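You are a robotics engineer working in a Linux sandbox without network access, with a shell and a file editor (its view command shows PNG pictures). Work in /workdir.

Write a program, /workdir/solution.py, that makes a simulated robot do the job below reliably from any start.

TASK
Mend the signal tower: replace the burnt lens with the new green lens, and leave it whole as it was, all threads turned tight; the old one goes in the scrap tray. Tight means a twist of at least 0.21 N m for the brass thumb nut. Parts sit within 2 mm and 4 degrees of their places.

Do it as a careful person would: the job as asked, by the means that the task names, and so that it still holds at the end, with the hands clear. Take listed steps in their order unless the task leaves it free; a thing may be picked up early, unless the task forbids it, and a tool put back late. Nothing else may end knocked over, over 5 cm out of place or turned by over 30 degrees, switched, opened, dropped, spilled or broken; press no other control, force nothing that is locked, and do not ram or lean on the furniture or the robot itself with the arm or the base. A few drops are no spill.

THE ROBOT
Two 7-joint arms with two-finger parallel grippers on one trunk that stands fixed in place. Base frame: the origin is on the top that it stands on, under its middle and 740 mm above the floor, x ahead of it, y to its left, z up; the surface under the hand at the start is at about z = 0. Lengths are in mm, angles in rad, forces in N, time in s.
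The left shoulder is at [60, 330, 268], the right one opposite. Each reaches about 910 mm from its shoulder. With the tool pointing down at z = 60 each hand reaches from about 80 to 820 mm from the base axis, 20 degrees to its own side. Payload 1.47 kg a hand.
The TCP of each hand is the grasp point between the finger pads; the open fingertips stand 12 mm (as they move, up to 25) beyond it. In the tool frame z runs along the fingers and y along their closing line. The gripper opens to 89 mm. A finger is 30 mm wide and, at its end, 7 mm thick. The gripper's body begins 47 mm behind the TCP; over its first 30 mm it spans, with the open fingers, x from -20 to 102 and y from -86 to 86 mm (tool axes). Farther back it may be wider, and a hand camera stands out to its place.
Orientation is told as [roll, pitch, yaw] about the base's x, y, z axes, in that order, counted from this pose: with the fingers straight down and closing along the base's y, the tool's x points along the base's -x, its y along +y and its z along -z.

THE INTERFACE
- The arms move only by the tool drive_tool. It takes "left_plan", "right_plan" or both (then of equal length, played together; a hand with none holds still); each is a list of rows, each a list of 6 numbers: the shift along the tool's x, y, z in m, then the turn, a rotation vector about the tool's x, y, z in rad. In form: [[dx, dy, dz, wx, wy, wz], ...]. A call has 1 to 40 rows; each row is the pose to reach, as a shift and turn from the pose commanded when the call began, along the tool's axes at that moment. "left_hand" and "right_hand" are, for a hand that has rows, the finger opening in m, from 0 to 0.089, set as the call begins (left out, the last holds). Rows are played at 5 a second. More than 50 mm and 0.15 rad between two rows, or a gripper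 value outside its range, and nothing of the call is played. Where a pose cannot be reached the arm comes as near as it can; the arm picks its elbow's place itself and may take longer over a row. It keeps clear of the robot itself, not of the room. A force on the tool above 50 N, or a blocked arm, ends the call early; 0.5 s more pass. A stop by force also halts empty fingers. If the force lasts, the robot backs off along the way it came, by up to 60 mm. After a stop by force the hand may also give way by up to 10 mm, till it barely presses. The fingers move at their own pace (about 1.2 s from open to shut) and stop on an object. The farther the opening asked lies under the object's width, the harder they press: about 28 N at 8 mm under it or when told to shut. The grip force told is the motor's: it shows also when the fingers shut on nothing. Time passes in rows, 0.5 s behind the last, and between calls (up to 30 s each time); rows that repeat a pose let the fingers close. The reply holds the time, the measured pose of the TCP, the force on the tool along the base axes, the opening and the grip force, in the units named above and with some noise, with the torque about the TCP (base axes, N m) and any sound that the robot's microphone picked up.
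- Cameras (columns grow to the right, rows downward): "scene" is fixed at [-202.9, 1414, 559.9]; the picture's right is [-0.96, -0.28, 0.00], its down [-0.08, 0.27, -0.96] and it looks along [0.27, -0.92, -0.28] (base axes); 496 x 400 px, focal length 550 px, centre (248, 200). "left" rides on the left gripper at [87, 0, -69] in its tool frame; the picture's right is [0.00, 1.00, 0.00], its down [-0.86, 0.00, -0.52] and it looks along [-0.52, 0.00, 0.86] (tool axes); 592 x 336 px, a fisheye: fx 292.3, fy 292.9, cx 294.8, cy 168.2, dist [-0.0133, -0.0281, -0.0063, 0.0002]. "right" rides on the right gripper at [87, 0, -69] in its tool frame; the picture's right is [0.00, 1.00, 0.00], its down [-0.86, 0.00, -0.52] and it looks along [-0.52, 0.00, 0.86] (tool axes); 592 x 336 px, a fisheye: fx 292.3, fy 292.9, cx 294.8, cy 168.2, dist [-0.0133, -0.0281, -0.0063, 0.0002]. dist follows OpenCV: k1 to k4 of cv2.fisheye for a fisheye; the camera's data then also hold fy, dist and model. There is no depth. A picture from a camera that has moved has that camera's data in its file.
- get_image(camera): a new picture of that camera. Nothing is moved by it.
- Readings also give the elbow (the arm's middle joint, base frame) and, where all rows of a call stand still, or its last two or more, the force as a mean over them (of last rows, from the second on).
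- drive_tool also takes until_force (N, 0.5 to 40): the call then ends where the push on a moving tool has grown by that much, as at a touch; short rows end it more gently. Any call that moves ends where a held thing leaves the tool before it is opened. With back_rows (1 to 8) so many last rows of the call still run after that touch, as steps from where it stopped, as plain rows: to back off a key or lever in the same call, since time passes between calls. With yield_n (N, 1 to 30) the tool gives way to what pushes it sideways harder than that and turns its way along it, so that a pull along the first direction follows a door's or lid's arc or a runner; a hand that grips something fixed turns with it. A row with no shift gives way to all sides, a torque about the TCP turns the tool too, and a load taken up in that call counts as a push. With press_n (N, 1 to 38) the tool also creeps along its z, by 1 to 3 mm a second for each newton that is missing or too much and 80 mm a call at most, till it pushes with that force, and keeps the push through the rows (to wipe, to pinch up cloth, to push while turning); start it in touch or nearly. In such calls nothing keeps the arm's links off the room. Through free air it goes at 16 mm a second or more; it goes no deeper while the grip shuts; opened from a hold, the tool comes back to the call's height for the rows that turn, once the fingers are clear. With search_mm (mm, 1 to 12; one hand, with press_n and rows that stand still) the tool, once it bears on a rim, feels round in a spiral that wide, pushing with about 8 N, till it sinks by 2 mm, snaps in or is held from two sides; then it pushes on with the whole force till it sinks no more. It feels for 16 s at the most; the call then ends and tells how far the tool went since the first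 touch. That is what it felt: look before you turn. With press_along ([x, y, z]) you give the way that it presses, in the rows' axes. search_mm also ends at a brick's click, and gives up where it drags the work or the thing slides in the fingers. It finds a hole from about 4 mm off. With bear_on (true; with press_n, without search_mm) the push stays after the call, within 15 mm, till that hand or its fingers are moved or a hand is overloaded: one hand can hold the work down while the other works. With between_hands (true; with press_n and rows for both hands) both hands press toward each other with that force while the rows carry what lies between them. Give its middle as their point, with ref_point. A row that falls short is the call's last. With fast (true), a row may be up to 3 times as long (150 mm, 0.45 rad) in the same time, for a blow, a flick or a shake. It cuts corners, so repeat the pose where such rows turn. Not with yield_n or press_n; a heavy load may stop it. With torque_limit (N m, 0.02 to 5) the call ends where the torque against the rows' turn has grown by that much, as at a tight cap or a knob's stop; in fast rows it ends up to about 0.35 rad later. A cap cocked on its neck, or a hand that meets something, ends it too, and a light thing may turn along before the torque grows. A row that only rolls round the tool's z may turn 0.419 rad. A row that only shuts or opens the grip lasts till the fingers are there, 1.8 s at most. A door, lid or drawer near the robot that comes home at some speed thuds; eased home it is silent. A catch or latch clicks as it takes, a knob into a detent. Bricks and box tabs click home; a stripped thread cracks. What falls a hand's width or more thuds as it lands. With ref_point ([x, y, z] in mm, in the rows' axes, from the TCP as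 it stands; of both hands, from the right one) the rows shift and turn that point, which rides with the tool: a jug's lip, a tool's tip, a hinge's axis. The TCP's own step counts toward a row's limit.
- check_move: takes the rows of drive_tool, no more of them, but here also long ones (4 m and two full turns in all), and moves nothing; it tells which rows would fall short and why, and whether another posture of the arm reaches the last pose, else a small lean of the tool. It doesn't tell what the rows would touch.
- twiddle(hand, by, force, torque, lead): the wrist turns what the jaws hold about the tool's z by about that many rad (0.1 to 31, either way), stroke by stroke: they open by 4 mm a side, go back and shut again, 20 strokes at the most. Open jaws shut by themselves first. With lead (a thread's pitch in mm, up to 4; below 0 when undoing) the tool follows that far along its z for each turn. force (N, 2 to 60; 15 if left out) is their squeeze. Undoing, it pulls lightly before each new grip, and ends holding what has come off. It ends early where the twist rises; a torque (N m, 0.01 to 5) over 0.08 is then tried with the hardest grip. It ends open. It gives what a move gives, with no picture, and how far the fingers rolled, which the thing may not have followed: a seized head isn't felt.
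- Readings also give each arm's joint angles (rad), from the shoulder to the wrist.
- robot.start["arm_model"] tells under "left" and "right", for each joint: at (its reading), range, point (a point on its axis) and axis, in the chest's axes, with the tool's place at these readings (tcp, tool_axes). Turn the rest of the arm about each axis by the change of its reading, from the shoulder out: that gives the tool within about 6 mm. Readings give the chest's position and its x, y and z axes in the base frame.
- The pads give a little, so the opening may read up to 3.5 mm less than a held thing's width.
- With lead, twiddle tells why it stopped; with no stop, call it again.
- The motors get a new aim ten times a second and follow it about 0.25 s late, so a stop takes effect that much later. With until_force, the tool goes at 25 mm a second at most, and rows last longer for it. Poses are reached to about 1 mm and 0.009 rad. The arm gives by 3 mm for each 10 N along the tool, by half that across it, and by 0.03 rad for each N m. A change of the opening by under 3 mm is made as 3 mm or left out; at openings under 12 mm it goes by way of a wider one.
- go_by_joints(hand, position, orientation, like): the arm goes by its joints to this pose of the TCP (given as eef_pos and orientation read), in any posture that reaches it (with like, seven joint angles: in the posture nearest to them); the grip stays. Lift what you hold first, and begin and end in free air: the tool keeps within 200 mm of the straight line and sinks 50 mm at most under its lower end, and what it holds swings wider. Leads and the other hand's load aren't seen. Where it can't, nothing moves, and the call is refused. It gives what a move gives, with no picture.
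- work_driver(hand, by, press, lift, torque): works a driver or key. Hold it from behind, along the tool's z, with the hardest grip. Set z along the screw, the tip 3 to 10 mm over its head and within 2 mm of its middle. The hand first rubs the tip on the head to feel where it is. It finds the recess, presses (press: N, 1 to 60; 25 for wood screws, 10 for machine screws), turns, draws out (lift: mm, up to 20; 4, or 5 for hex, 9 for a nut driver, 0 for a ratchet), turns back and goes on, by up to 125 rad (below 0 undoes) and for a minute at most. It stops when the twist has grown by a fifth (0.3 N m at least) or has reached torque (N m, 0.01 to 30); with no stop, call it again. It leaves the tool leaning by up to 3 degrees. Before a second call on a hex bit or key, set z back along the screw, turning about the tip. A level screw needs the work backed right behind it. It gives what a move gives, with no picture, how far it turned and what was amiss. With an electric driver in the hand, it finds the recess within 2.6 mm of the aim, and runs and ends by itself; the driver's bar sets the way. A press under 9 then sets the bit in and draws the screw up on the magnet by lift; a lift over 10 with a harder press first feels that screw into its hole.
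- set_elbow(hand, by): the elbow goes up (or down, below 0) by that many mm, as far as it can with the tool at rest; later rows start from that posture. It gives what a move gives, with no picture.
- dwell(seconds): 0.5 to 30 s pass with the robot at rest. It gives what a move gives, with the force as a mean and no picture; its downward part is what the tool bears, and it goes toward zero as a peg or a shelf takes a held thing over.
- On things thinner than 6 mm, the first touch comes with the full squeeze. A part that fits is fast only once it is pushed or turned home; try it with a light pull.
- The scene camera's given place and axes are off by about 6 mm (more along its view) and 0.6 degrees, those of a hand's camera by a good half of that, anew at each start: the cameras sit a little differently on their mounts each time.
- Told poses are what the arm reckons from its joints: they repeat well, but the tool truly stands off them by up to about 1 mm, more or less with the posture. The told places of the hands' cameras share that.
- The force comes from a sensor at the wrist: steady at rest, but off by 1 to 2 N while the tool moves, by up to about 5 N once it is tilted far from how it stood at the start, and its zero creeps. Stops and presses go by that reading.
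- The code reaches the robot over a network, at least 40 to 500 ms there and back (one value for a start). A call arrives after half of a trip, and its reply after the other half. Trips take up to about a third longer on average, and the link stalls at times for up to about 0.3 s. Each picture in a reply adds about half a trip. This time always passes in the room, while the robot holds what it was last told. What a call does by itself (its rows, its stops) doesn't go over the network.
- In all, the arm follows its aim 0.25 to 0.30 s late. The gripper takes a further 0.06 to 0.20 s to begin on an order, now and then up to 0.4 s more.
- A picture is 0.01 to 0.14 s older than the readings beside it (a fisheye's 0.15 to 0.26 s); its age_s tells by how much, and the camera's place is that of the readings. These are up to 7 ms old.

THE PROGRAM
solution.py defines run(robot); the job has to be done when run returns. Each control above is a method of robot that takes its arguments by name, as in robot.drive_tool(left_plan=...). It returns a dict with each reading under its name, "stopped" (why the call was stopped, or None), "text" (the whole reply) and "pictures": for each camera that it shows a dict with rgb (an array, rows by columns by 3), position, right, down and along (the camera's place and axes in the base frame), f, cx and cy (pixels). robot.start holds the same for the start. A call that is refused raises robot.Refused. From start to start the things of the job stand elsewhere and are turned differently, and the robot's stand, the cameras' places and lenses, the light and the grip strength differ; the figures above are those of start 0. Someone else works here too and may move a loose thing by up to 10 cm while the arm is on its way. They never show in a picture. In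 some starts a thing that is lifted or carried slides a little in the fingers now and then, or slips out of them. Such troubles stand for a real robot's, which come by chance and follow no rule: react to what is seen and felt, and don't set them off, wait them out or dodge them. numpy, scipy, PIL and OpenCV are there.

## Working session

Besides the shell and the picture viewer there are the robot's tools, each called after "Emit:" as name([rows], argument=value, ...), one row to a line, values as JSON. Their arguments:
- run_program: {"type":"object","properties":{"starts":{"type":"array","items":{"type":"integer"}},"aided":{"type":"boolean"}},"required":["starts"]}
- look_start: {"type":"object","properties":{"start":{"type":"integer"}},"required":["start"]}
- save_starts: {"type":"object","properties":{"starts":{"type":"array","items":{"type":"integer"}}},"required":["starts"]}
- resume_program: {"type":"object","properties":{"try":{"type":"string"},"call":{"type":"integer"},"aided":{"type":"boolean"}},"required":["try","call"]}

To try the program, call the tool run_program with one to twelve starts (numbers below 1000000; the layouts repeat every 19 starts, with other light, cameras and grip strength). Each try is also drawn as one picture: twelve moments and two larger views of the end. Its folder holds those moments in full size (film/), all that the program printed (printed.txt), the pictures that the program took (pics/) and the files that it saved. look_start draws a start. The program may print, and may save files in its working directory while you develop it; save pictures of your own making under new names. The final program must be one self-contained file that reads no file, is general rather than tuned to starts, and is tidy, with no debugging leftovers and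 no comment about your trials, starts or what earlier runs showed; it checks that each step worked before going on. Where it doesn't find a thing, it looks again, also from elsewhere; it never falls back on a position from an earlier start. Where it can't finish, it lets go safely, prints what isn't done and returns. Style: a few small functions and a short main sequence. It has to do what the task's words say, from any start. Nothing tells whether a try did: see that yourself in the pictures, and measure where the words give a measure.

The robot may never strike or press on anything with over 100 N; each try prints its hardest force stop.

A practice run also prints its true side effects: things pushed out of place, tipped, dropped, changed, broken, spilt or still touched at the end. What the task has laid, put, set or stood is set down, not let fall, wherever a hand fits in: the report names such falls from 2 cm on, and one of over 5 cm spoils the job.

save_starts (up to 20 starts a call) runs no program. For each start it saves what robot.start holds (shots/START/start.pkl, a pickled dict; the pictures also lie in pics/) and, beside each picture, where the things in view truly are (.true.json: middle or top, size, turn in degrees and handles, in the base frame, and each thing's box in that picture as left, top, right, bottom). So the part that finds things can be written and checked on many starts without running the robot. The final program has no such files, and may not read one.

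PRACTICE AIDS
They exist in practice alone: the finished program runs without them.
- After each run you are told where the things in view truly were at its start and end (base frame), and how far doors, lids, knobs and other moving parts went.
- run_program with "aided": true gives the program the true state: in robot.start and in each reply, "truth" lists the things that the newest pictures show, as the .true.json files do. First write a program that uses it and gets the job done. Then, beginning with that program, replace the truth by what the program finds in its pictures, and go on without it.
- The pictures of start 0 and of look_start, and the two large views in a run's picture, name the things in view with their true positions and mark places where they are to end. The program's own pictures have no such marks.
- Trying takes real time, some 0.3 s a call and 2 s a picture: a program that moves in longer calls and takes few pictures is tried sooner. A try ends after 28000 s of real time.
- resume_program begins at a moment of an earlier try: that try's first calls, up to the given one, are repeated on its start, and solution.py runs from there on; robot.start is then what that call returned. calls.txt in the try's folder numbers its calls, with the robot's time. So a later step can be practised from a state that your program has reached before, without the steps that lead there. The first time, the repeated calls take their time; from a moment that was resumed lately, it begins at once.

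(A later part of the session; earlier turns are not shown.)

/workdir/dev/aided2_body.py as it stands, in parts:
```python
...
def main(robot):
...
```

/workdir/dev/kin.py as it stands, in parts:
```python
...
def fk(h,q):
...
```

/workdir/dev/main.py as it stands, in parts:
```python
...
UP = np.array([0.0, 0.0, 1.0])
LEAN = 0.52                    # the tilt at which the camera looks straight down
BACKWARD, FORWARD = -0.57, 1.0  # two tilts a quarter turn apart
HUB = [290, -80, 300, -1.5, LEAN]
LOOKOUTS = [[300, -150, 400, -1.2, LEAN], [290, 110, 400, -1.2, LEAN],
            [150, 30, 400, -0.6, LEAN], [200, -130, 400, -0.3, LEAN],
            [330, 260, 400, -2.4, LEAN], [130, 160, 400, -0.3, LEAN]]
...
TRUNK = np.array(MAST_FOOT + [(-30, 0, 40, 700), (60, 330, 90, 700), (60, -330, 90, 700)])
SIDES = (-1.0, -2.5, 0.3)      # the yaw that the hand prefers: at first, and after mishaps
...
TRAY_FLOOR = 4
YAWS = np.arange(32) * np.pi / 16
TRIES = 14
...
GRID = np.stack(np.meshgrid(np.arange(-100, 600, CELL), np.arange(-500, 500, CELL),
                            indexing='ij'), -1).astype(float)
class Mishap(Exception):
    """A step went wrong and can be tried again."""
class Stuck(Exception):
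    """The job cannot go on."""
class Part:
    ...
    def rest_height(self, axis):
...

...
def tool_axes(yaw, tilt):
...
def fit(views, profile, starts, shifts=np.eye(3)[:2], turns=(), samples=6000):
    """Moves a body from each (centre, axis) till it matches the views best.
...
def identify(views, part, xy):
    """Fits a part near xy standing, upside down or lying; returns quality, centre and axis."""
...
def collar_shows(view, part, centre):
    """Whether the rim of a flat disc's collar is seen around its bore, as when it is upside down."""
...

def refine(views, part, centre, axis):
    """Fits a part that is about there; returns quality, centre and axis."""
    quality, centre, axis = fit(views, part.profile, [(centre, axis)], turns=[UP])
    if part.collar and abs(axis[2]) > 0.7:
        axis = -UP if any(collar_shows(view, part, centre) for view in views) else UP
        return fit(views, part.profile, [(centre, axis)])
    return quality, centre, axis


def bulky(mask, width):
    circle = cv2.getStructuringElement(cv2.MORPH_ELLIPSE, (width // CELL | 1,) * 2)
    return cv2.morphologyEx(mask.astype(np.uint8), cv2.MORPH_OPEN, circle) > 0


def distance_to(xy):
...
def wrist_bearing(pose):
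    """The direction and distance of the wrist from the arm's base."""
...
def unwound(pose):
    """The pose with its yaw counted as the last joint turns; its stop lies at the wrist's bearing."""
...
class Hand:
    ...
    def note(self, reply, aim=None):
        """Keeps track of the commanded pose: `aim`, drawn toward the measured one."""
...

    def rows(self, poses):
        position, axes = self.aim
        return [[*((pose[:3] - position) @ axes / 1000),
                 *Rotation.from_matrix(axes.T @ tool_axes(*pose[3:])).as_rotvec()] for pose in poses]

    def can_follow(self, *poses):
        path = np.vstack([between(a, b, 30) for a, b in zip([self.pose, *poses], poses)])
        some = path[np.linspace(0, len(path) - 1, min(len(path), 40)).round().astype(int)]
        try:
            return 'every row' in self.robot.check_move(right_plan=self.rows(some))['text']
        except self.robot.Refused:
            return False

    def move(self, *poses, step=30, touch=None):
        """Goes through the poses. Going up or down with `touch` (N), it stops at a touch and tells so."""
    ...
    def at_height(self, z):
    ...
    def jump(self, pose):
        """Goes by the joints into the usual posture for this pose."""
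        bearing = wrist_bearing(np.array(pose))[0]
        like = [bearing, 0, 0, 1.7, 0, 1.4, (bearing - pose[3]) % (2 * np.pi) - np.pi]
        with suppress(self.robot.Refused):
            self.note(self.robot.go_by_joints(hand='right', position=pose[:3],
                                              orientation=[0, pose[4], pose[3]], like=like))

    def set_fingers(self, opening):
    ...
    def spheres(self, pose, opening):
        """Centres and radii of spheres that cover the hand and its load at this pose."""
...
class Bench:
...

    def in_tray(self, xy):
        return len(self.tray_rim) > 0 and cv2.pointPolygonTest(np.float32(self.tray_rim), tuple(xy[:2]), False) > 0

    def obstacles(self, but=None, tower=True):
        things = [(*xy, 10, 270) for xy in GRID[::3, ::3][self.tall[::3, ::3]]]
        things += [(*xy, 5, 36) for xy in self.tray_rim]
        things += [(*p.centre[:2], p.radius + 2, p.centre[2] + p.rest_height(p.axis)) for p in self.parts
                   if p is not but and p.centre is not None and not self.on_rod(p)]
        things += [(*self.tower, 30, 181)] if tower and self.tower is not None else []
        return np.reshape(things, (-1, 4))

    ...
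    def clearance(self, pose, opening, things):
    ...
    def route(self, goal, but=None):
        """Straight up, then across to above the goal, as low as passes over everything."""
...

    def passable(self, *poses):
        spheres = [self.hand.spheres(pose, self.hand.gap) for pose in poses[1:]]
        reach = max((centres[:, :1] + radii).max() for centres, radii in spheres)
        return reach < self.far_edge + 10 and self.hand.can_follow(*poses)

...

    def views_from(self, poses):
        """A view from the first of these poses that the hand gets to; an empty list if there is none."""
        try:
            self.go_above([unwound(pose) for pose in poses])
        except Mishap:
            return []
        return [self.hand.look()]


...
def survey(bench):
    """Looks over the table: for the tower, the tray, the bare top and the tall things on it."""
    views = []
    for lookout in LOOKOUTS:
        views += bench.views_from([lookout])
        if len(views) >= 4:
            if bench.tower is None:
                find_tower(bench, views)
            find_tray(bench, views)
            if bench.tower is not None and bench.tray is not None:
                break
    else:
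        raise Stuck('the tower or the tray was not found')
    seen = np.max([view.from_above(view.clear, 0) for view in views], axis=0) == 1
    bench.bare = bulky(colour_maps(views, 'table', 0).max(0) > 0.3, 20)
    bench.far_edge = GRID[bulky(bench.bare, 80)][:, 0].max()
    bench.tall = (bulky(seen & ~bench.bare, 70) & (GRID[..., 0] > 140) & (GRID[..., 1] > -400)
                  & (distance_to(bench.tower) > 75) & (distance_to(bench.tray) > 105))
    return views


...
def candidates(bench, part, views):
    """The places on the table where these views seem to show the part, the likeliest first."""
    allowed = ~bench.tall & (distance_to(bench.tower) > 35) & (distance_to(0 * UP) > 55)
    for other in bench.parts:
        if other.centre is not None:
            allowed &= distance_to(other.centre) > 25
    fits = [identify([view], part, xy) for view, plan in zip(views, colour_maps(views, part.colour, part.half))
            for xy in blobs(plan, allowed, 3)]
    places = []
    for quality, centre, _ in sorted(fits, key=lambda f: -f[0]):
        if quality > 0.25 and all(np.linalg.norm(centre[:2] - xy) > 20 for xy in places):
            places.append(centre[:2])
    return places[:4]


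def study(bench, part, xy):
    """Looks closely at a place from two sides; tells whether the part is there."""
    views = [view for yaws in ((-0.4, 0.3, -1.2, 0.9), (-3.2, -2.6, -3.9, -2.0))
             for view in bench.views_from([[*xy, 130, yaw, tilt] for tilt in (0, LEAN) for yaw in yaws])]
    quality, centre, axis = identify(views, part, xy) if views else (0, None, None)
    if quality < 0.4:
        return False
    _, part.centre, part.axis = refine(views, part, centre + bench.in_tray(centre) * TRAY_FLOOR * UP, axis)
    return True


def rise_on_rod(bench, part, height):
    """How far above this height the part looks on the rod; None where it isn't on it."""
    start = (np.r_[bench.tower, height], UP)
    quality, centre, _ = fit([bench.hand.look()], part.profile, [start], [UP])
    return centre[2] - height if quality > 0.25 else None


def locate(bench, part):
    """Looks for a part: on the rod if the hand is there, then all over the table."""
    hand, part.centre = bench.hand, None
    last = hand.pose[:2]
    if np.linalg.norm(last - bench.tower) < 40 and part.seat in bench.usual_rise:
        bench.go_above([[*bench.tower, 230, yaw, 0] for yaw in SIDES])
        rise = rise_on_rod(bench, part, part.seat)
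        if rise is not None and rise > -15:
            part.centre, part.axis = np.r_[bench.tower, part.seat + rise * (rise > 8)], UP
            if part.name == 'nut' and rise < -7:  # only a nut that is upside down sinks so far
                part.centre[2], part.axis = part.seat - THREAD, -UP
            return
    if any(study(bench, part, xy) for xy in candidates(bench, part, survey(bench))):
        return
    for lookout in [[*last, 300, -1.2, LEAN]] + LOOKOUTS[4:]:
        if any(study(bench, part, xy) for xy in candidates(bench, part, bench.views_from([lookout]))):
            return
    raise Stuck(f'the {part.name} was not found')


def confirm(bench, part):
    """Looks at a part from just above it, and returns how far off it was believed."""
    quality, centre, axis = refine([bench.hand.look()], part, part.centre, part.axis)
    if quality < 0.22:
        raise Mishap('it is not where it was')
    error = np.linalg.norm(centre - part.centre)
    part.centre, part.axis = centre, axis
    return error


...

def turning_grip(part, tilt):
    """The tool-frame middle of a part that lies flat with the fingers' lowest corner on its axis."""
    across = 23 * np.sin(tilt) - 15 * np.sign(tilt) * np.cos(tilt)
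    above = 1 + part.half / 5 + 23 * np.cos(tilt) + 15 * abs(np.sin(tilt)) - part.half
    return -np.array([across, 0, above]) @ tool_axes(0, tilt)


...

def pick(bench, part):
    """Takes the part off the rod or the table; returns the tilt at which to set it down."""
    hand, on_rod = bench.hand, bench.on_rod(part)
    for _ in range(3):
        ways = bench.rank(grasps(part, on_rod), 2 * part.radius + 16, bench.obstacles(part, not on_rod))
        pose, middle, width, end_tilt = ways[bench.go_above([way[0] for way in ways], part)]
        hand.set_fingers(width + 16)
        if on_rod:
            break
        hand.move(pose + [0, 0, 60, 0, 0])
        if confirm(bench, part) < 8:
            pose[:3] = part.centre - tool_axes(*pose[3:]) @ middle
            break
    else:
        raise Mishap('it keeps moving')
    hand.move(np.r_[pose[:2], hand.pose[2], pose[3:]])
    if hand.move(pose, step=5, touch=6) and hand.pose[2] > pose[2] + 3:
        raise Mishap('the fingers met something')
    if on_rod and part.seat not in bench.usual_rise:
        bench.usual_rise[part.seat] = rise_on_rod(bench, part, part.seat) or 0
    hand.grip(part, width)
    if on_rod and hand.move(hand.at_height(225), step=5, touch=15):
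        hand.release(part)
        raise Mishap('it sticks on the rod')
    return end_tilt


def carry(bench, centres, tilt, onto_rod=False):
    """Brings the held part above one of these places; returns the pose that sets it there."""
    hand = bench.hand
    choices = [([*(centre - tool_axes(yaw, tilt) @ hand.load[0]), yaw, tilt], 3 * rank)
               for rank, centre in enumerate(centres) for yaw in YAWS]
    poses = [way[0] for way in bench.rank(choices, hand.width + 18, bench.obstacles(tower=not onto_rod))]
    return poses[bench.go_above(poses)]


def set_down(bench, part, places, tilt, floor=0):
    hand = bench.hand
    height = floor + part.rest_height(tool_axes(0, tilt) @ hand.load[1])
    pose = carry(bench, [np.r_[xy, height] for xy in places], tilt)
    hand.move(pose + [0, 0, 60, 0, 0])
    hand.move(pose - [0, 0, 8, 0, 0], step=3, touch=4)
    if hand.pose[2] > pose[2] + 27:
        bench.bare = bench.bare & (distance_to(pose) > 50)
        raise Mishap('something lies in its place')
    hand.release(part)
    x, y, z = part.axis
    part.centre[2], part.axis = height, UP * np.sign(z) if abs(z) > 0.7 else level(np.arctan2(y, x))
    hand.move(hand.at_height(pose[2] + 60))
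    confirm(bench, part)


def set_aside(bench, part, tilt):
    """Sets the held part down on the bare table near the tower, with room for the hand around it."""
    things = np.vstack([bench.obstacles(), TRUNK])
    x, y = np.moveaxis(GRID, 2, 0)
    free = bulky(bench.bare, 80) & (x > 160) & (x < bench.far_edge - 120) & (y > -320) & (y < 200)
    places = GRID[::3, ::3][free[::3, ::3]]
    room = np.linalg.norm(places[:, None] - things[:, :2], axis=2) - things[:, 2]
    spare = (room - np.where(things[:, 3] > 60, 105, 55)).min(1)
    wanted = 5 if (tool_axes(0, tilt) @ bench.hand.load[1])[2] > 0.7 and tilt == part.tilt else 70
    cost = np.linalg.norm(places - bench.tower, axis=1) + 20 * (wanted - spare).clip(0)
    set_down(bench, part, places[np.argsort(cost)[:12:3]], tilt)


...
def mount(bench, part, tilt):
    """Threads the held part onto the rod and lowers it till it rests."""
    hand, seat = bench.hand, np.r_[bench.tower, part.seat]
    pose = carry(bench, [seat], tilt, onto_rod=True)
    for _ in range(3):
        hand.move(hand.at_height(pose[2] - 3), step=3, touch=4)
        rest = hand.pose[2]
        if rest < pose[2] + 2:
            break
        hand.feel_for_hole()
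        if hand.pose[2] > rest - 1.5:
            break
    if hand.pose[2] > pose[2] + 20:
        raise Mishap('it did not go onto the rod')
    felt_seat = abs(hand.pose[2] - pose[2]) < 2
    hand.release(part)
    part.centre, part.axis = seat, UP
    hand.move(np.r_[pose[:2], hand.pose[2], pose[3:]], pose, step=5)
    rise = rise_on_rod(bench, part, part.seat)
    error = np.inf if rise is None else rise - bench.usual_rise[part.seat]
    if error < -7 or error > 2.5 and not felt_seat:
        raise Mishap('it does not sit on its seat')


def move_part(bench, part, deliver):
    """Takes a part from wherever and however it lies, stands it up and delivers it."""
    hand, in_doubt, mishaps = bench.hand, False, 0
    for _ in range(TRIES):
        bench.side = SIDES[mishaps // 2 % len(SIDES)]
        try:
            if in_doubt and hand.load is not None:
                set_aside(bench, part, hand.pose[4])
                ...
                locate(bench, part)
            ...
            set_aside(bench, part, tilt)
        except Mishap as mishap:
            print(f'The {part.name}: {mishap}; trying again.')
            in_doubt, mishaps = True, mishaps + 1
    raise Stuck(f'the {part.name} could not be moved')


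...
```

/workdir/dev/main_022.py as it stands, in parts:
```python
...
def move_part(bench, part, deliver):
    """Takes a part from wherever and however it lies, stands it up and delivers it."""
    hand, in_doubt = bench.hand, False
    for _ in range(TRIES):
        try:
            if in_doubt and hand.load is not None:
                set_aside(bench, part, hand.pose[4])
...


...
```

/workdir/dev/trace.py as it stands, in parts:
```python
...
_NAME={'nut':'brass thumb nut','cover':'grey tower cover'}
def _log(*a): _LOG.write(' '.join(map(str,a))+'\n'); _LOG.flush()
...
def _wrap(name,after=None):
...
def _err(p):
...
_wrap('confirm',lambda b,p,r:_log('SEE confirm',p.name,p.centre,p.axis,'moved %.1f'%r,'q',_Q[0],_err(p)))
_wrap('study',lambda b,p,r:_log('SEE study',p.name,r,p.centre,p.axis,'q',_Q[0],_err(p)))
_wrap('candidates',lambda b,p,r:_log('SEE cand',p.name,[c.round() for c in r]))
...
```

View /workdir/view/a.png

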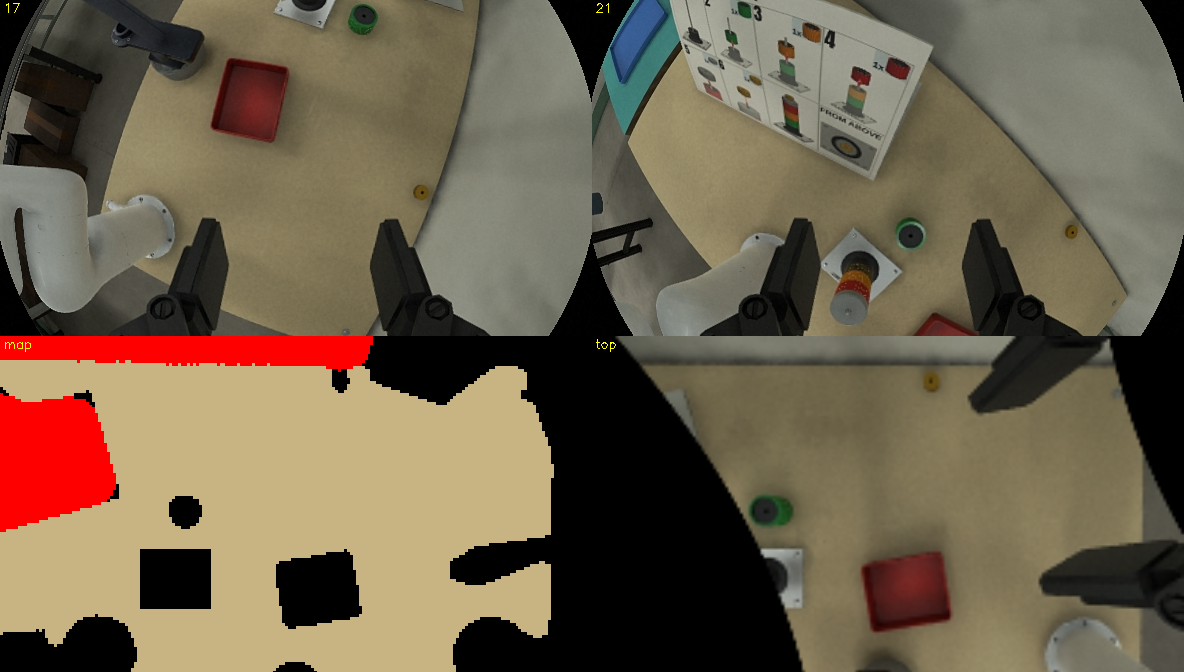

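```bash
cd /workdir; cat > /tmp/el.py <<'EOF'
import sys,re,glob; sys.path.insert(0,'dev')
from kin import *
np.set_printoptions(precision=1,suppress=True,linewidth=200)
for d in sorted(glob.glob(sys.argv[1])):
    ph=''; out=[]; prev=None
    for l in open(d+'/log.txt'):
        if l.startswith('=='): ph=l[3:].strip()
        m=re.search(r'q \[([^]]*)\] t',l)
        if m and l[0]=='#':
            q=np.array(m[1].split(),float); p,R,pts=fk('right',q); e=pts[3]
            out.append((e[2],ph,l.split()[0],e.round(),q,p.round()))
    lo=min(out,key=lambda o:o[0]); print(d[5:],'first',out[0][4],'frac<450 %.2f'%np.mean([o[0]<450 for o in out]),'lowest',*lo[1:])
EOF
python3 /tmp/el.py 'runs/02[47]_*'; grep -B3 -A2 leant runs/024_start90/log.txt | cut -c1-200; sed -n 205,232p runs/027_start95/log.txt | grep -v pic | cut -c1-200
```

```text
024_start76 first [ 0.7  0.   0.1  1.5 -0.   1.6 -2.3] frac<450 0.01 lowest survey #65 [-182. -228.  409.] [-0.2 -1.1  1.4  2.2  1.1  1.4  0.8] [ 87. 110. 150.]
024_start79 first [ 0.8 -0.8 -0.5  2.3 -0.3  1.7 -2.7] frac<450 0.01 lowest survey #28 [-219. -253.  336.] [-0.1 -1.4  1.2  2.4  0.7  1.4  0.9] [197. -18. 216.]
024_start80 first [ 1.1 -1.  -0.6  2.2 -0.5  1.8 -2.5] frac<450 0.01 lowest survey #64 [-208. -460.  258.] [ 0.6 -1.7  1.   2.9  1.   1.8 -0.5] [  30. -128.  139.]
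024_start81 first [ 1.1 -1.  -0.6  2.2 -0.5  1.8 -2.5] frac<450 0.01 lowest survey #61 [ 211. -570.  179.] [ 2.  -2.  -0.8  3.1 -0.8  2.  -1.5] [ 119. -212.  134.]
024_start82 first [ 1.2 -0.6 -0.8  1.9 -0.4  1.7 -2.7] frac<450 0.01 lowest survey #28 [-219. -253.  336.] [-0.1 -1.4  1.2  2.4  0.7  1.4  0.9] [197. -18. 216.]
024_start83 first [ 1.  -0.9 -0.6  2.2 -0.4  1.7 -2.6] frac<450 0.00 lowest survey #24 [-161. -404.  454.] [ 0.5 -1.   0.9  2.7  1.   0.8 -0.6] [126.  52. 242.]
024_start89 first [ 1.2 -1.  -0.6  2.2 -0.5  1.8 -2.5] frac<450 0.01 lowest survey #64 [-208. -460.  258.] [ 0.6 -1.7  1.   2.9  1.   1.8 -0.5] [  30. -128.  139.]
024_start90 first [ 0.8 -0.1  0.1  1.6  0.   1.7 -2.2] frac<450 0.06 lowest set_aside orange lens #182 [115. -39. 239.] [-1.7 -1.5  2.8  0.3  0.6  1.  -0.6] [166. 472.  39.]
024_start91 first [ 1.1 -1.  -0.6  2.2 -0.5  1.8 -2.5] frac<450 0.01 lowest survey #65 [-218. -435.  263.] [ 0.5 -1.7  0.9  2.8  1.   1.9  0.8] [   5. -112.  170.]
024_start92 first [ 1.1 -1.  -0.6  2.2 -0.5  1.8 -2.5] frac<450 0.01 lowest survey #65 [ -37. -603.  337.] [ 1.3 -1.5  0.4  3.2  0.4  1.4  0.8] [  61. -177.  122.]
024_start94 first [ 0.7  0.   0.1  1.5 -0.   1.6 -2.3] frac<450 0.02 lowest survey #56 [ 230. -529.  410.] [-1.   1.2  2.4  2.1 -0.2  1.8 -1.3] [ 195. -126.  411.]
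027_start103 first [ 0.9 -0.   0.1  1.6  0.   1.6 -2.1] frac<450 0.03 lowest pick red lens #179 [ 171. -583.  380.] [-1.3  1.3  2.3  2.5 -0.7  1.2 -0.2] [306. -79. 320.]
027_start105 first [-1.8 -1.2  0.9  1.9  0.9  2.   2.3] frac<450 0.01 lowest  #1 [159. -85. 405.] [-1.8 -1.2  0.9  1.9  0.9  2.   2.3] [ 445. -324.  348.]
027_start106 first [ 1.4 -1.2 -0.6  2.2 -0.6  2.  -2.3] frac<450 0.03 lowest survey #44 [ 167. -583.  384.] [-1.3  1.3  2.4  2.2 -0.4  1.6 -0.7] [ 292. -152.  396.]
027_start107 first [ 0.9 -0.   0.1  1.4  0.   1.8 -2.2] frac<450 0.02 lowest survey #44 [ 139. -579.  410.] [-1.4  1.2  2.4  2.2 -0.3  1.5 -0.8] [ 296. -139.  408.]
027_start95 first [ 0.8 -0.1  0.1  1.5  0.   1.8 -2.3] frac<450 0.56 lowest survey #244 [ 339. -391.  353.] [-0.4  1.3  1.7  2.  -1.3  1.6 -1.1] [400.  24. 128.]
027_start96 first [ 0.8 -0.2 -0.2  1.6 -0.   1.7 -2.5] frac<450 0.04 lowest survey #336 [-237. -313.  254.] [ 0.1 -1.7  1.1  2.5  1.2  1.9  1.4] [ 26.  -9. 161.]
027_start97 first [ 0.8 -0.1  0.1  1.7  0.   1.5 -2.2] frac<450 0.04 lowest survey #44 [ 139. -579.  410.] [-1.4  1.2  2.4  2.2 -0.4  1.6 -0.7] [ 306. -164.  384.]
#195 CHECK 22 right hand would fall short: row 2, 3, 4, 5, 6, 7, 8, 9, 10, 11, 12, 13, 14, 15, 16, 17, 18, 19, 20, 21, 22 (row 2: joint 4 at its end (1 is at the shoulder); short by 11.0 mm and 0.052 
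#196 CHECK 22 right hand would fall short: row 2, 3, 4, 5, 6, 7, 8, 9, 10, 11, 12, 13, 14, 15, 16, 17, 18, 19, 20, 21, 22 (row 2: joint 4 at its end (1 is at the shoulder); short by 8.0 mm and 0.035 r
#198 drive plan=17 | [191.1 197.4 219.5] [ 0.    0.53 -0.59] F [-0.2, -0.3, -0.7] gap 68.0 q [-1.4 -0.2  2.5  1.9  0.8  1.1 -1.8] t 601.1
     | the right wrist leant on something, up to 5 N
#199 drive plan=1 hand=0.066 | [190.4 197.6 218.9] [ 0.    0.52 -0.59] F [-0.4, -0.4, -0.5] gap 64.8 q [-1.4 -0.2  2.5  1.9  0.8  1.1 -1.8] t 602.7
#200 drive plan=1 | [189.5 196.8 218.9] [ 0.    0.52 -0.59] F [-0.3, -0.3, -0.4] gap 64.8 q [-1.4 -0.2  2.5  1.9  0.7  1.1 -1.8] t 603.7
#197 drive plan=12 until_force=6 | [370.2  33.3  29.5] [ 0.   0.6 -1. ] F [-0.9, -0.6, 0.6] gap 30.8 q [-0.6  1.2  1.3  2.2 -0.9  0.7 -1. ] t 488.3
     | stopped in row 12 (right hand): TOUCH; the commanded pose now lies on the row's line, as far along as the tool got
#198 drive plan=1 hand=0.066 | [369.7  32.6  29.3] [ 0.01  0.6  -1.  ] F [-0.9, -0.1, 0.0] gap 65.5 q [-0.6  1.2  1.3  2.2 -0.9  0.7 -1. ] t 489.7
== locate nut
== survey 
#200 drive plan=20 | [ 301.2 -150.6  400.3] [-0.    0.52 -1.2 ] F [-1.1, -0.2, 0.1] gap 65.5 q [-1.4  1.2  2.4  2.2 -0.4  1.6 -0.7] t 494.5
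#204 drive plan=12 | [290.9 109.6 400.9] [-0.01  0.52 -1.2 ] F [-0.6, -0.3, 0.1] gap 65.5 q [-0.7  0.6  2.   1.9 -0.2  1.1 -0.7] t 498.8
#208 drive plan=8 | [150.7  29.3 400. ] [ 0.    0.52 -0.6 ] F [-0.7, -0.9, 0.3] gap 65.5 q [-0.8  0.9  2.3  2.1 -0.2  1.4 -0.9] t 502.3
#212 drive plan=8 | [ 200.2 -130.9  400.1] [ 0.01  0.52 -0.3 ] F [-0.3, -1.3, 0.6] gap 65.5 q [-1.   1.2  2.4  2.1 -0.3  1.8 -1.2] t 505.7
SEE tray None [ 274.39 -138.4 ] [274.0, -140.0, 18.0]
SEE cand nut [array([368.,  42.])]
#216 drive plan=16 | [367.3  42.1 129. ] [-0.   0.  -0.4] F [-0.1, 0.5, 0.5] gap 65.5 q [-0.4  0.9  1.5  2.1 -1.   1.3 -1.2] t 511.3
#220 drive plan=13 | [367.5  42.3 129.2] [-0.01 -0.   -1.8 ] F [-0.1, 0.4, 0.6] gap 65.5 q [-0.4  0.7  1.4  2.1 -0.8  1.1  0.1] t 515.8
#221 drive plan=12 | [368.1  41.7 130.4] [0.   0.   3.08] F [-0.4, 0.4, 0.3] gap 65.5 q [-0.2  0.4  1.2  2.1 -0.5  0.9  1.3] t 518.7
SEE study nut True [365.    39.88  13.8 ] [0.82 0.57 0.  ] q 0.78 err [-1.    0.88 -0.2 ] tilt 90
#225 drive plan=9 | [379.2  51.  140.1] [-0.01 -0.55 -2.54] F [0.0, -1.0, 0.4] gap 65.5 q [ 0.1  0.9  1.1  1.4 -0.5  1.7  0.6] t 523.0
     | the right forearm leant on something, up to 55 N
     | stops so far: 1
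     | stopped in row 9 (right hand): the arm was blocked; the commanded pose is now the measured one
```

```bash
cd /workdir; python3 - <<'EOF'
s=open('dev/main.py').read()
def rep(a,b,n=1):
    global s
    assert s.count(a)==n,(s.count(a),a)
    s=s.replace(a,b)
def span(a,b,new):
    global s
    i=s.index(a); j=s.index(b,i); s=s[:i]+new+s[j:]

rep("HUB = [290, -80, 300, -1.5, LEAN]","HUB = [290, 40, 360, -1.2, LEAN]")
span("def refine(","def bulky(",'''def refine(views, part, centre, axis):
    """Fits a part that is about there; returns quality, centre and axis."""
    if abs(axis[2]) < 0.7:
        return fit(views, part.profile, [(centre, axis)], turns=[UP])
    quality, centre, axis = fit(views, part.profile, [(centre, UP), (centre, -UP)])
    if part.collar:
        axis = -UP if any(collar_shows(view, part, centre) for view in views) else UP
        return fit(views, part.profile, [(centre, axis)])
    return quality, centre, axis


''')
span("    def rows(self","    def can_follow",'''    def rows(self, poses):
        """The poses as rows, led in by more where the hand was knocked far off its pose."""
        position, axes = self.aim
        rows = [[*((pose[:3] - position) @ axes / 1000),
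                 *Rotation.from_matrix(axes.T @ tool_axes(*pose[3:])).as_rotvec()] for pose in poses]
        lead_in = np.linspace(0, rows[0], int(np.linalg.norm(rows[0][3:]) / 0.145) + 1, endpoint=False)
        return lead_in[1:].tolist() + rows

''')
rep("some = path[np.linspace(0, len(path) - 1, min(len(path), 40)).round().astype(int)]\n        try:\n            return 'every row' in self.robot.check_move(right_plan=self.rows(some))['text']",
    "some = path[np.linspace(0, len(path) - 1, min(len(path), 30)).round().astype(int)]\n        try:\n            return 'every row' in self.robot.check_move(right_plan=self.rows(some)[-40:])['text']")
rep('''        with suppress(self.robot.Refused):
            self.note(self.robot.go_by_joints(''','''        with suppress(self.robot.Refused):
            self.note(self.robot.set_elbow(hand='right', by=200))
        with suppress(self.robot.Refused):
            self.note(self.robot.go_by_joints(''')
rep('''        """Goes by the joints into the usual posture for this pose."""''','''        """Raises the elbow, and goes by the joints into the usual posture for this pose."""''')
span("    def in_tray(","    def obstacles(",'''    def in_tray(self, xy, margin=0):
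        rim = np.float32(self.tray_rim)
        return len(rim) > 0 and cv2.pointPolygonTest(rim, tuple(xy[:2]), True) > -margin

''')
span("    def passable(","    def views_from(",'''    def wall_room(self, pose):
        centres, radii = self.hand.spheres(pose, self.hand.gap)
        return self.far_edge - 12 - (centres[:, :1] + radii).max()

    def passable(self, *poses):
        least = min(0, self.wall_room(poses[0]) - 1)
        return min(map(self.wall_room, poses)) > least and self.hand.can_follow(*poses)

    def unwind(self, but=None):
        """Takes the arm to free air, and there into its usual posture."""
        way = self.route(np.array(HUB), but)
        self.hand.move(*way if self.passable(*way) else [self.hand.at_height(max(self.hand.pose[2], 330))])
        self.hand.jump(HUB)

    def go_above(self, goals, but=None):
        """Goes to above the first of the goals that the arm can get down to; returns its index."""
        for detour in (False, True):
            if detour:
                self.unwind(but)
            for index, goal in enumerate(goals):
                way = self.route(np.array(goal), but)
                if self.passable(*way, np.array(goal)):
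                    self.hand.move(*way)
                    return index
        raise Mishap('the arm cannot reach it')

    def burden(self, pose, opening, things):
        """How awkward a pose is for the arm: infinite where the hand has no room."""
        pose = unwound(pose)
        bearing, span = wrist_bearing(pose)
        room = self.clearance(pose, opening, things)
        if room < 2 or self.wall_room(pose) < 0:
            return np.inf
        cramped = max(0, 10 - self.clearance(pose, opening, TRUNK)) + max(0, 260 - span)
        wound_up = abs(bearing - pose[3] - np.pi) > np.pi - 0.3
        return 2 * abs(pose[3] - self.side) + 0.15 * cramped + 20 * wound_up + max(0, 25 - room)

    def rank(self, choices, opening, things):
        """Of (pose, cost, ...) choices, those with room for the hand, the best first."""
        ranked = [(cost + self.burden(pose, opening, things), unwound(pose), *rest) for pose, cost, *rest in choices]
        return [choice[1:] for choice in sorted(ranked, key=lambda choice: choice[0]) if choice[0] < np.inf]

''')
rep('''    bench.tall = (bulky(seen & ~bench.bare, 70) & (GRID[..., 0] > 140) & (GRID[..., 1] > -400)
                  & (distance''','''    x, y = np.moveaxis(GRID, 2, 0)
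    bench.tall = (bulky(seen & ~bench.bare, 70) & (x > 140) & (x < bench.far_edge - 20) & (y > -400)
                  & (distance''')
rep("    allowed = ~bench.tall & (distance_to(bench.tower) > 35) & (distance_to(0 * UP) > 55)\n",
    "    allowed = ~bench.tall & (GRID[..., 0] < bench.far_edge)\n    allowed &= (distance_to(bench.tower) > 35) & (distance_to(0 * UP) > 55)\n")
rep("""        if quality > 0.25 and all(np.linalg.norm(centre[:2] - xy) > 20 for xy in places):
""","""        is_tray = part.colour == 'red' and bench.in_tray(centre, margin=12)
        if quality > 0.2 and not is_tray and all(np.linalg.norm(centre[:2] - xy) > 20 for xy in places):
""")
span("def study(","def rise_on_rod(",'''def study(bench, part, xy):
    """Looks closely at a place from two sides; returns the quality, centre and axis of the part there."""
    spot = np.minimum(xy, [bench.far_edge - 125, np.inf])
    views = [view for yaws in ((-0.4, 0.3, -1.2, 0.9), (-3.2, -2.6, -3.9, -2.0))
             for view in bench.views_from([[*spot, 130, yaw, tilt] for tilt in (0, LEAN) for yaw in yaws])]
    if not views:
        return 0, None, None
    _, centre, axis = identify(views, part, xy)
    return refine(views, part, centre + bench.in_tray(centre) * TRAY_FLOOR * UP, axis)


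def sightings(bench, part):
    """Studies one likely place after another: those of a survey, then those seen from elsewhere."""
    last = bench.hand.pose[:2]
    bench.unwind()
    for xy in candidates(bench, part, survey(bench)):
        yield study(bench, part, xy)
    for lookout in [[*last, 300, -1.2, LEAN]] + LOOKOUTS[4:]:
        for xy in candidates(bench, part, bench.views_from([lookout])):
            yield study(bench, part, xy)


''')
rep("return centre[2] - height if quality > 0.25 else None","return centre[2] - height if quality > 0.1 else None")
rep("""    last = hand.pose[:2]
    if np.linalg.norm(last - bench.tower) < 40""","""    if np.linalg.norm(hand.pose[:2] - bench.tower) < 40""")
span("    if any(study(bench, part, xy) for xy in candidates(bench, part, survey(bench))):","def confirm(",'''    best = 0.25
    for quality, centre, axis in sightings(bench, part):
        if quality > best:
            best, found = quality, (centre, axis)
        if best > 0.45:
            break
    if best == 0.25:
        raise Stuck(f'the {part.name} was not found')
    part.centre, part.axis = found


''')
rep("if quality < 0.22:","if quality < 0.15:")
span("def turning_grip(","def pick(",'''def corner_grip(part, axis, tilt):
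    """The tool-frame middle of a part that rests with the fingers' lowest corner under its middle."""
    across = 23 * np.sin(tilt) - 15 * np.sign(tilt) * np.cos(tilt)
    above = 1 + part.half / 5 + 23 * np.cos(tilt) + 15 * abs(np.sin(tilt)) - part.rest_height(axis)
    return -np.array([across, 0, above]) @ tool_axes(0, tilt)


def grasps(part, centre, axis, on_rod=False):
    """Ways to take the part: (pose, cost, its middle in the tool frame, width, tilt to set it down at).

    A part that lies or is upside down is turned by a quarter, or else first carried to where there is room."""
    width, usual = 2 * part.radius, -part.grip @ tool_axes(0, part.tilt)
    ways = [(yaw, part.tilt, 0, usual, width, part.tilt) for yaw in YAWS if on_rod or axis[2] > 0.7]
    if abs(axis[2]) < 0.7:
        heading = np.arctan2(axis[1], axis[0])
        shallow = np.array([-3, 0, min(19.5, 33 - part.half)])  # the fingers clear the table at both tilts
        ways += [(heading + np.pi, BACKWARD, 0, shallow, width, FORWARD),
                 (heading, FORWARD, 0, shallow, width, BACKWARD)]
        ways += [(heading + k * np.pi / 2, tilt, 40, corner_grip(part, axis, tilt),
                  2 * part.half if k % 2 else width, tilt) for k in range(4) for tilt in (0, 0.4, 0.8)]
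    elif not on_rod:
        ways += [(yaw, BACKWARD, 0, corner_grip(part, axis, BACKWARD), width, FORWARD)
                 for yaw in YAWS if axis[2] < 0]
        ways += [(yaw, tilt, 40, corner_grip(part, axis, tilt), width, tilt)
                 for yaw in YAWS[::2] for tilt in (0.1, 0.4, 0.8)]
    return [([*(centre - tool_axes(yaw, tilt) @ middle), yaw, tilt], cost, middle, width, end)
            for yaw, tilt, cost, middle, width, end in ways]


''')
rep("        ways = bench.rank(grasps(part, on_rod), 2 * part.radius + 16, bench.obstacles(part, not on_rod))\n",
"        ways = bench.rank(grasps(part, part.centre, part.axis, on_rod), 2 * part.radius + 16,\n                          bench.obstacles(part, not on_rod))\n")
span("def carry(","def set_down(",'''def carry(bench, part, centres, tilt, onto_rod=False):
    """Brings the held part above one of these places; returns the pose that sets it there.

    A part that will lie on its side is given a heading from which it can be stood up."""
    hand, things, choices = bench.hand, bench.obstacles(tower=not onto_rod), []
    for rank, centre in enumerate(centres):
        for yaw in YAWS:
            offset, axis = hand.load @ tool_axes(yaw, tilt).T
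            after = 0 if abs(axis[2]) > 0.7 else min(
                40, *(bench.burden(way[0], way[3] + 16, things) for way in grasps(part, centre, axis)[:2]))
            choices.append(([*(centre - offset), yaw, tilt], 3 * rank + 2 * after))
    poses = [way[0] for way in bench.rank(choices, hand.width + 18, things)]
    return poses[bench.go_above(poses)]


''')
rep("pose = carry(bench, [np.r_","pose = carry(bench, part, [np.r_")
rep("pose = carry(bench, [seat]","pose = carry(bench, part, [seat]")
rep("places[np.argsort(cost)[:12:3]]","places[np.argsort(cost)[:24:4]]")
rep("""    hand, in_doubt, mishaps = bench.hand, False, 0
    for _ in range(TRIES):
        bench.side = SIDES[mishaps // 2 % len(SIDES)]
""","""    hand, in_doubt = bench.hand, False
    for attempt in range(TRIES):
        bench.side = SIDES[attempt // 3 % len(SIDES)]
""")
rep("""        except Mishap as mishap:
            print(f'The {part.name}: {mishap}; trying again.')
            in_doubt, mishaps = True, mishaps + 1
""","""        except (Mishap, hand.robot.Refused) as mishap:
            print(f'The {part.name}: {mishap}; trying again.')
            in_doubt = True
""")
rep("    except Mishap as mishap:\n        print(f'The hand may","    except (Mishap, hand.robot.Refused) as mishap:\n        print(f'The hand may")
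open('dev/main.py','w').write(s)
t=open('dev/trace.py').read()
t=t.replace("_wrap('study',lambda b,p,r:_log('SEE study',p.name,r,p.centre,p.axis,'q',_Q[0],_err(p)))",
"_wrap('study',lambda b,p,r:_log('SEE study',p.name,round(float(r[0]),2),r[1],r[2],'true',[_TRUTH.get(_NAME.get(p.name,p.name),{}).get(k) for k in('centre','tilt')]))")
open('dev/trace.py','w').write(t)
EOF
python3 -c "import sys; sys.path.insert(0,'dev'); import main"; cat dev/main.py dev/trace.py > solution.py
```

```text
(no output)
```

Emit:
run_program(starts=[114,117,121,123,126,127,129,131], aided=true)

```text
start 114: the program ran to its end; ended at 981 s after 382 calls; force stops 0; side effects: none; picture: runs/028_start114/film.png
truly, at the start (base frame, mm): green lens middle [60.0, 106.0, 20.0], turned -24.0 degrees; orange lens middle [185.0, 150.0, 96.0], turned -90.0 degrees; red lens middle [185.0, 150.0, 132.0], turned -90.0 degrees; grey tower cover middle [185.0, 150.0, 157.0], turned -90.0 degrees; brass thumb nut middle [185.0, 150.0, 173.0], turned -90.0 degrees; burnt lens middle [185.0, 150.0, 60.0], turned -90.0 degrees; scrap tray top [274.0, -138.0, 4.0], turned -106.0 degrees; leaflet middle [425.0, 445.0, 133.0], turned -89.0 degrees; scrap tray middle [274.0, -138.0, 18.0], turned -106.0 degrees
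truly, at the end (base frame, mm): green lens middle [185.0, 150.0, 60.0], turned -2.0 degrees; orange lens middle [185.0, 151.0, 96.0], turned 89.0 degrees; red lens middle [185.0, 150.0, 132.0], turned -90.0 degrees; grey tower cover middle [185.0, 149.0, 157.0], turned -90.0 degrees; brass thumb nut middle [185.0, 150.0, 173.0], turned 116.0 degrees; burnt lens middle [273.0, -138.0, 24.0], turned -79.0 degrees; scrap tray top [274.0, -138.0, 4.0], turned -106.0 degrees; leaflet middle [425.0, 445.0, 133.0], turned -89.0 degrees; scrap tray middle [274.0, -138.0, 18.0], turned -106.0 degrees
The orange lens: it is not where it was; trying again.
The tower is mended.

start 117: the program ran to its end; ended at 1207 s after 370 calls; force stops 0; side effects: none; picture: runs/028_start117/film.png
truly, at the start (base frame, mm): green lens middle [37.0, -175.0, 20.0], turned 98.0 degrees; orange lens middle [185.0, 0.0, 96.0], turned -90.0 degrees; red lens middle [185.0, 0.0, 132.0], turned -90.0 degrees; grey tower cover middle [185.0, 0.0, 157.0], turned -90.0 degrees; brass thumb nut middle [185.0, 0.0, 173.0], turned -90.0 degrees; burnt lens middle [185.0, 0.0, 60.0], turned -90.0 degrees; scrap tray top [251.0, -191.0, 4.0], turned -106.0 degrees; scrap tray middle [251.0, -191.0, 18.0], turned -106.0 degrees
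truly, at the end (base frame, mm): green lens middle [185.0, 0.0, 60.0], turned -3.0 degrees; orange lens middle [185.0, 1.0, 96.0], turned -90.0 degrees; red lens middle [184.0, 0.0, 132.0], turned -92.0 degrees; grey tower cover middle [185.0, 1.0, 157.0], turned -90.0 degrees; brass thumb nut middle [185.0, 0.0, 173.0], turned 18.0 degrees; burnt lens middle [251.0, -190.0, 24.0], turned -79.0 degrees; scrap tray top [251.0, -191.0, 4.0], turned -106.0 degrees; scrap tray middle [251.0, -191.0, 18.0], turned -106.0 degrees; leaflet middle [335.0, 352.0, 133.0], turned -108.0 degrees
The tower is mended.

start 121: the program ran to its end; ended at 928 s after 374 calls; force stops 0; side effects: none; picture: runs/028_start121/film.png
truly, at the start (base frame, mm): green lens middle [103.0, 136.0, 20.0], turned -165.0 degrees; orange lens middle [135.0, 50.0, 96.0], turned -90.0 degrees; red lens middle [135.0, 50.0, 132.0], turned -90.0 degrees; grey tower cover middle [135.0, 50.0, 157.0], turned -90.0 degrees; brass thumb nut middle [135.0, 50.0, 173.0], turned -90.0 degrees; burnt lens middle [135.0, 50.0, 60.0], turned -90.0 degrees; scrap tray top [48.0, -160.0, 4.0], turned 25.0 degrees; leaflet middle [321.0, 406.0, 133.0], turned -92.0 degrees
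truly, at the end (base frame, mm): green lens middle [135.0, 50.0, 60.0], turned -96.0 degrees; orange lens middle [135.0, 51.0, 96.0], turned -92.0 degrees; red lens middle [135.0, 51.0, 132.0], turned -90.0 degrees; grey tower cover middle [136.0, 50.0, 157.0], turned -90.0 degrees; brass thumb nut middle [135.0, 50.0, 173.0], turned 1.0 degrees; burnt lens middle [47.0, -160.0, 24.0], turned 101.0 degrees; scrap tray top [48.0, -160.0, 4.0], turned 25.0 degrees; leaflet middle [321.0, 406.0, 133.0], turned -92.0 degrees; scrap tray middle [48.0, -160.0, 18.0], turned 25.0 degrees
The tower is mended.

start 123: the simulator could not run this start; take another

start 126: the program ran to its end; ended at 949 s after 372 calls; force stops 0; side effects: none; picture: runs/028_start126/film.png
truly, at the start (base frame, mm): green lens middle [118.0, 66.0, 20.0], turned -110.0 degrees; orange lens middle [185.0, 200.0, 96.0], turned -90.0 degrees; red lens middle [185.0, 200.0, 132.0], turned -90.0 degrees; grey tower cover middle [185.0, 200.0, 157.0], turned -90.0 degrees; brass thumb nut middle [185.0, 200.0, 173.0], turned -90.0 degrees; burnt lens middle [185.0, 200.0, 60.0], turned -90.0 degrees; scrap tray top [136.0, -160.0, 4.0], turned 81.0 degrees; leaflet middle [409.0, 429.0, 133.0], turned -86.0 degrees
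truly, at the end (base frame, mm): green lens middle [184.0, 200.0, 60.0], turned -143.0 degrees; orange lens middle [184.0, 200.0, 96.0], turned -91.0 degrees; red lens middle [185.0, 200.0, 132.0], turned -146.0 degrees; grey tower cover middle [185.0, 199.0, 157.0], turned -90.0 degrees; brass thumb nut middle [185.0, 200.0, 173.0], turned -39.0 degrees; burnt lens middle [132.0, -158.0, 24.0], turned -46.0 degrees; scrap tray top [136.0, -160.0, 4.0], turned 81.0 degrees; leaflet middle [409.0, 429.0, 133.0], turned -86.0 degrees
The red lens: it is not where it was; trying again.
The tower is mended.

start 127: the program ran to its end; ended at 866 s after 333 calls; force stops 0; side effects: none; picture: runs/028_start127/film.png
truly, at the start (base frame, mm): green lens middle [17.0, -124.0, 20.0], turned 142.0 degrees; orange lens middle [185.0, 100.0, 96.0], turned -90.0 degrees; red lens middle [185.0, 100.0, 132.0], turned -90.0 degrees; grey tower cover middle [185.0, 100.0, 157.0], turned -90.0 degrees; brass thumb nut middle [185.0, 100.0, 173.0], turned -90.0 degrees; burnt lens middle [185.0, 100.0, 60.0], turned -90.0 degrees; scrap tray top [205.0, -82.0, 4.0], turned 145.0 degrees; leaflet middle [353.0, 469.0, 133.0], turned -95.0 degrees
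truly, at the end (base frame, mm): green lens middle [185.0, 101.0, 60.0], turned 63.0 degrees; orange lens middle [185.0, 100.0, 96.0], turned -91.0 degrees; red lens middle [185.0, 100.0, 132.0], turned -90.0 degrees; grey tower cover middle [186.0, 100.0, 157.0], turned -90.0 degrees; brass thumb nut middle [185.0, 100.0, 173.0], turned 21.0 degrees; burnt lens middle [203.0, -83.0, 24.0], turned -12.0 degrees; scrap tray top [205.0, -82.0, 4.0], turned 145.0 degrees; scrap tray middle [205.0, -82.0, 18.0], turned 145.0 degrees; leaflet middle [353.0, 469.0, 133.0], turned -95.0 degrees
The tower is mended.

start 129: the program ran to its end; ended at 988 s after 345 calls; force stops 0; side effects: none; picture: runs/028_start129/film.png
truly, at the start (base frame, mm): green lens middle [21.0, -117.0, 20.0], turned -63.0 degrees; orange lens middle [135.0, 150.0, 96.0], turned -90.0 degrees; red lens middle [135.0, 150.0, 132.0], turned -90.0 degrees; grey tower cover middle [135.0, 150.0, 157.0], turned -90.0 degrees; brass thumb nut middle [135.0, 150.0, 173.0], turned -90.0 degrees; burnt lens middle [135.0, 150.0, 60.0], turned -90.0 degrees; scrap tray top [154.0, -5.0, 4.0], turned 160.0 degrees; leaflet middle [332.0, 444.0, 133.0], turned -89.0 degrees
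truly, at the end (base frame, mm): green lens middle [135.0, 150.0, 60.0], turned -131.0 degrees; orange lens middle [134.0, 150.0, 96.0], turned -90.0 degrees; red lens middle [135.0, 150.0, 132.0], turned -90.0 degrees; grey tower cover middle [135.0, 150.0, 157.0], turned -89.0 degrees; brass thumb nut middle [135.0, 150.0, 173.0], turned -148.0 degrees; burnt lens middle [154.0, -4.0, 24.0], turned 12.0 degrees; scrap tray top [154.0, -5.0, 4.0], turned 160.0 degrees; scrap tray middle [154.0, -5.0, 18.0], turned 160.0 degrees; leaflet middle [332.0, 444.0, 133.0], turned -89.0 degrees
The tower is mended.

start 131: the program ran to its end; ended at 1017 s after 413 calls; force stops 0; side effects: none; picture: runs/028_start131/film.png
truly, at the start (base frame, mm): green lens middle [162.0, 68.0, 20.0], turned -140.0 degrees; orange lens middle [185.0, 200.0, 96.0], turned -90.0 degrees; red lens middle [185.0, 200.0, 132.0], turned -90.0 degrees; grey tower cover middle [185.0, 200.0, 157.0], turned -90.0 degrees; brass thumb nut middle [185.0, 200.0, 173.0], turned -90.0 degrees; burnt lens middle [185.0, 200.0, 60.0], turned -90.0 degrees; scrap tray top [124.0, -99.0, 4.0], turned -82.0 degrees; leaflet middle [375.0, 552.0, 133.0], turned -94.0 degrees
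truly, at the end (base frame, mm): green lens middle [185.0, 200.0, 60.0], turned -140.0 degrees; orange lens middle [185.0, 200.0, 96.0], turned -90.0 degrees; red lens middle [185.0, 200.0, 132.0], turned -94.0 degrees; grey tower cover middle [185.0, 200.0, 157.0], turned -112.0 degrees; brass thumb nut middle [185.0, 200.0, 173.0], turned -4.0 degrees; burnt lens middle [125.0, -99.0, 24.0], turned -61.0 degrees; scrap tray top [124.0, -99.0, 4.0], turned -82.0 degrees; leaflet middle [375.0, 552.0, 133.0], turned -94.0 degrees; scrap tray middle [124.0, -99.0, 18.0], turned -82.0 degrees
The nut: the fingers did not close on it; trying again.
The nut: it slipped out of the fingers; trying again.
The tower is mended.
```

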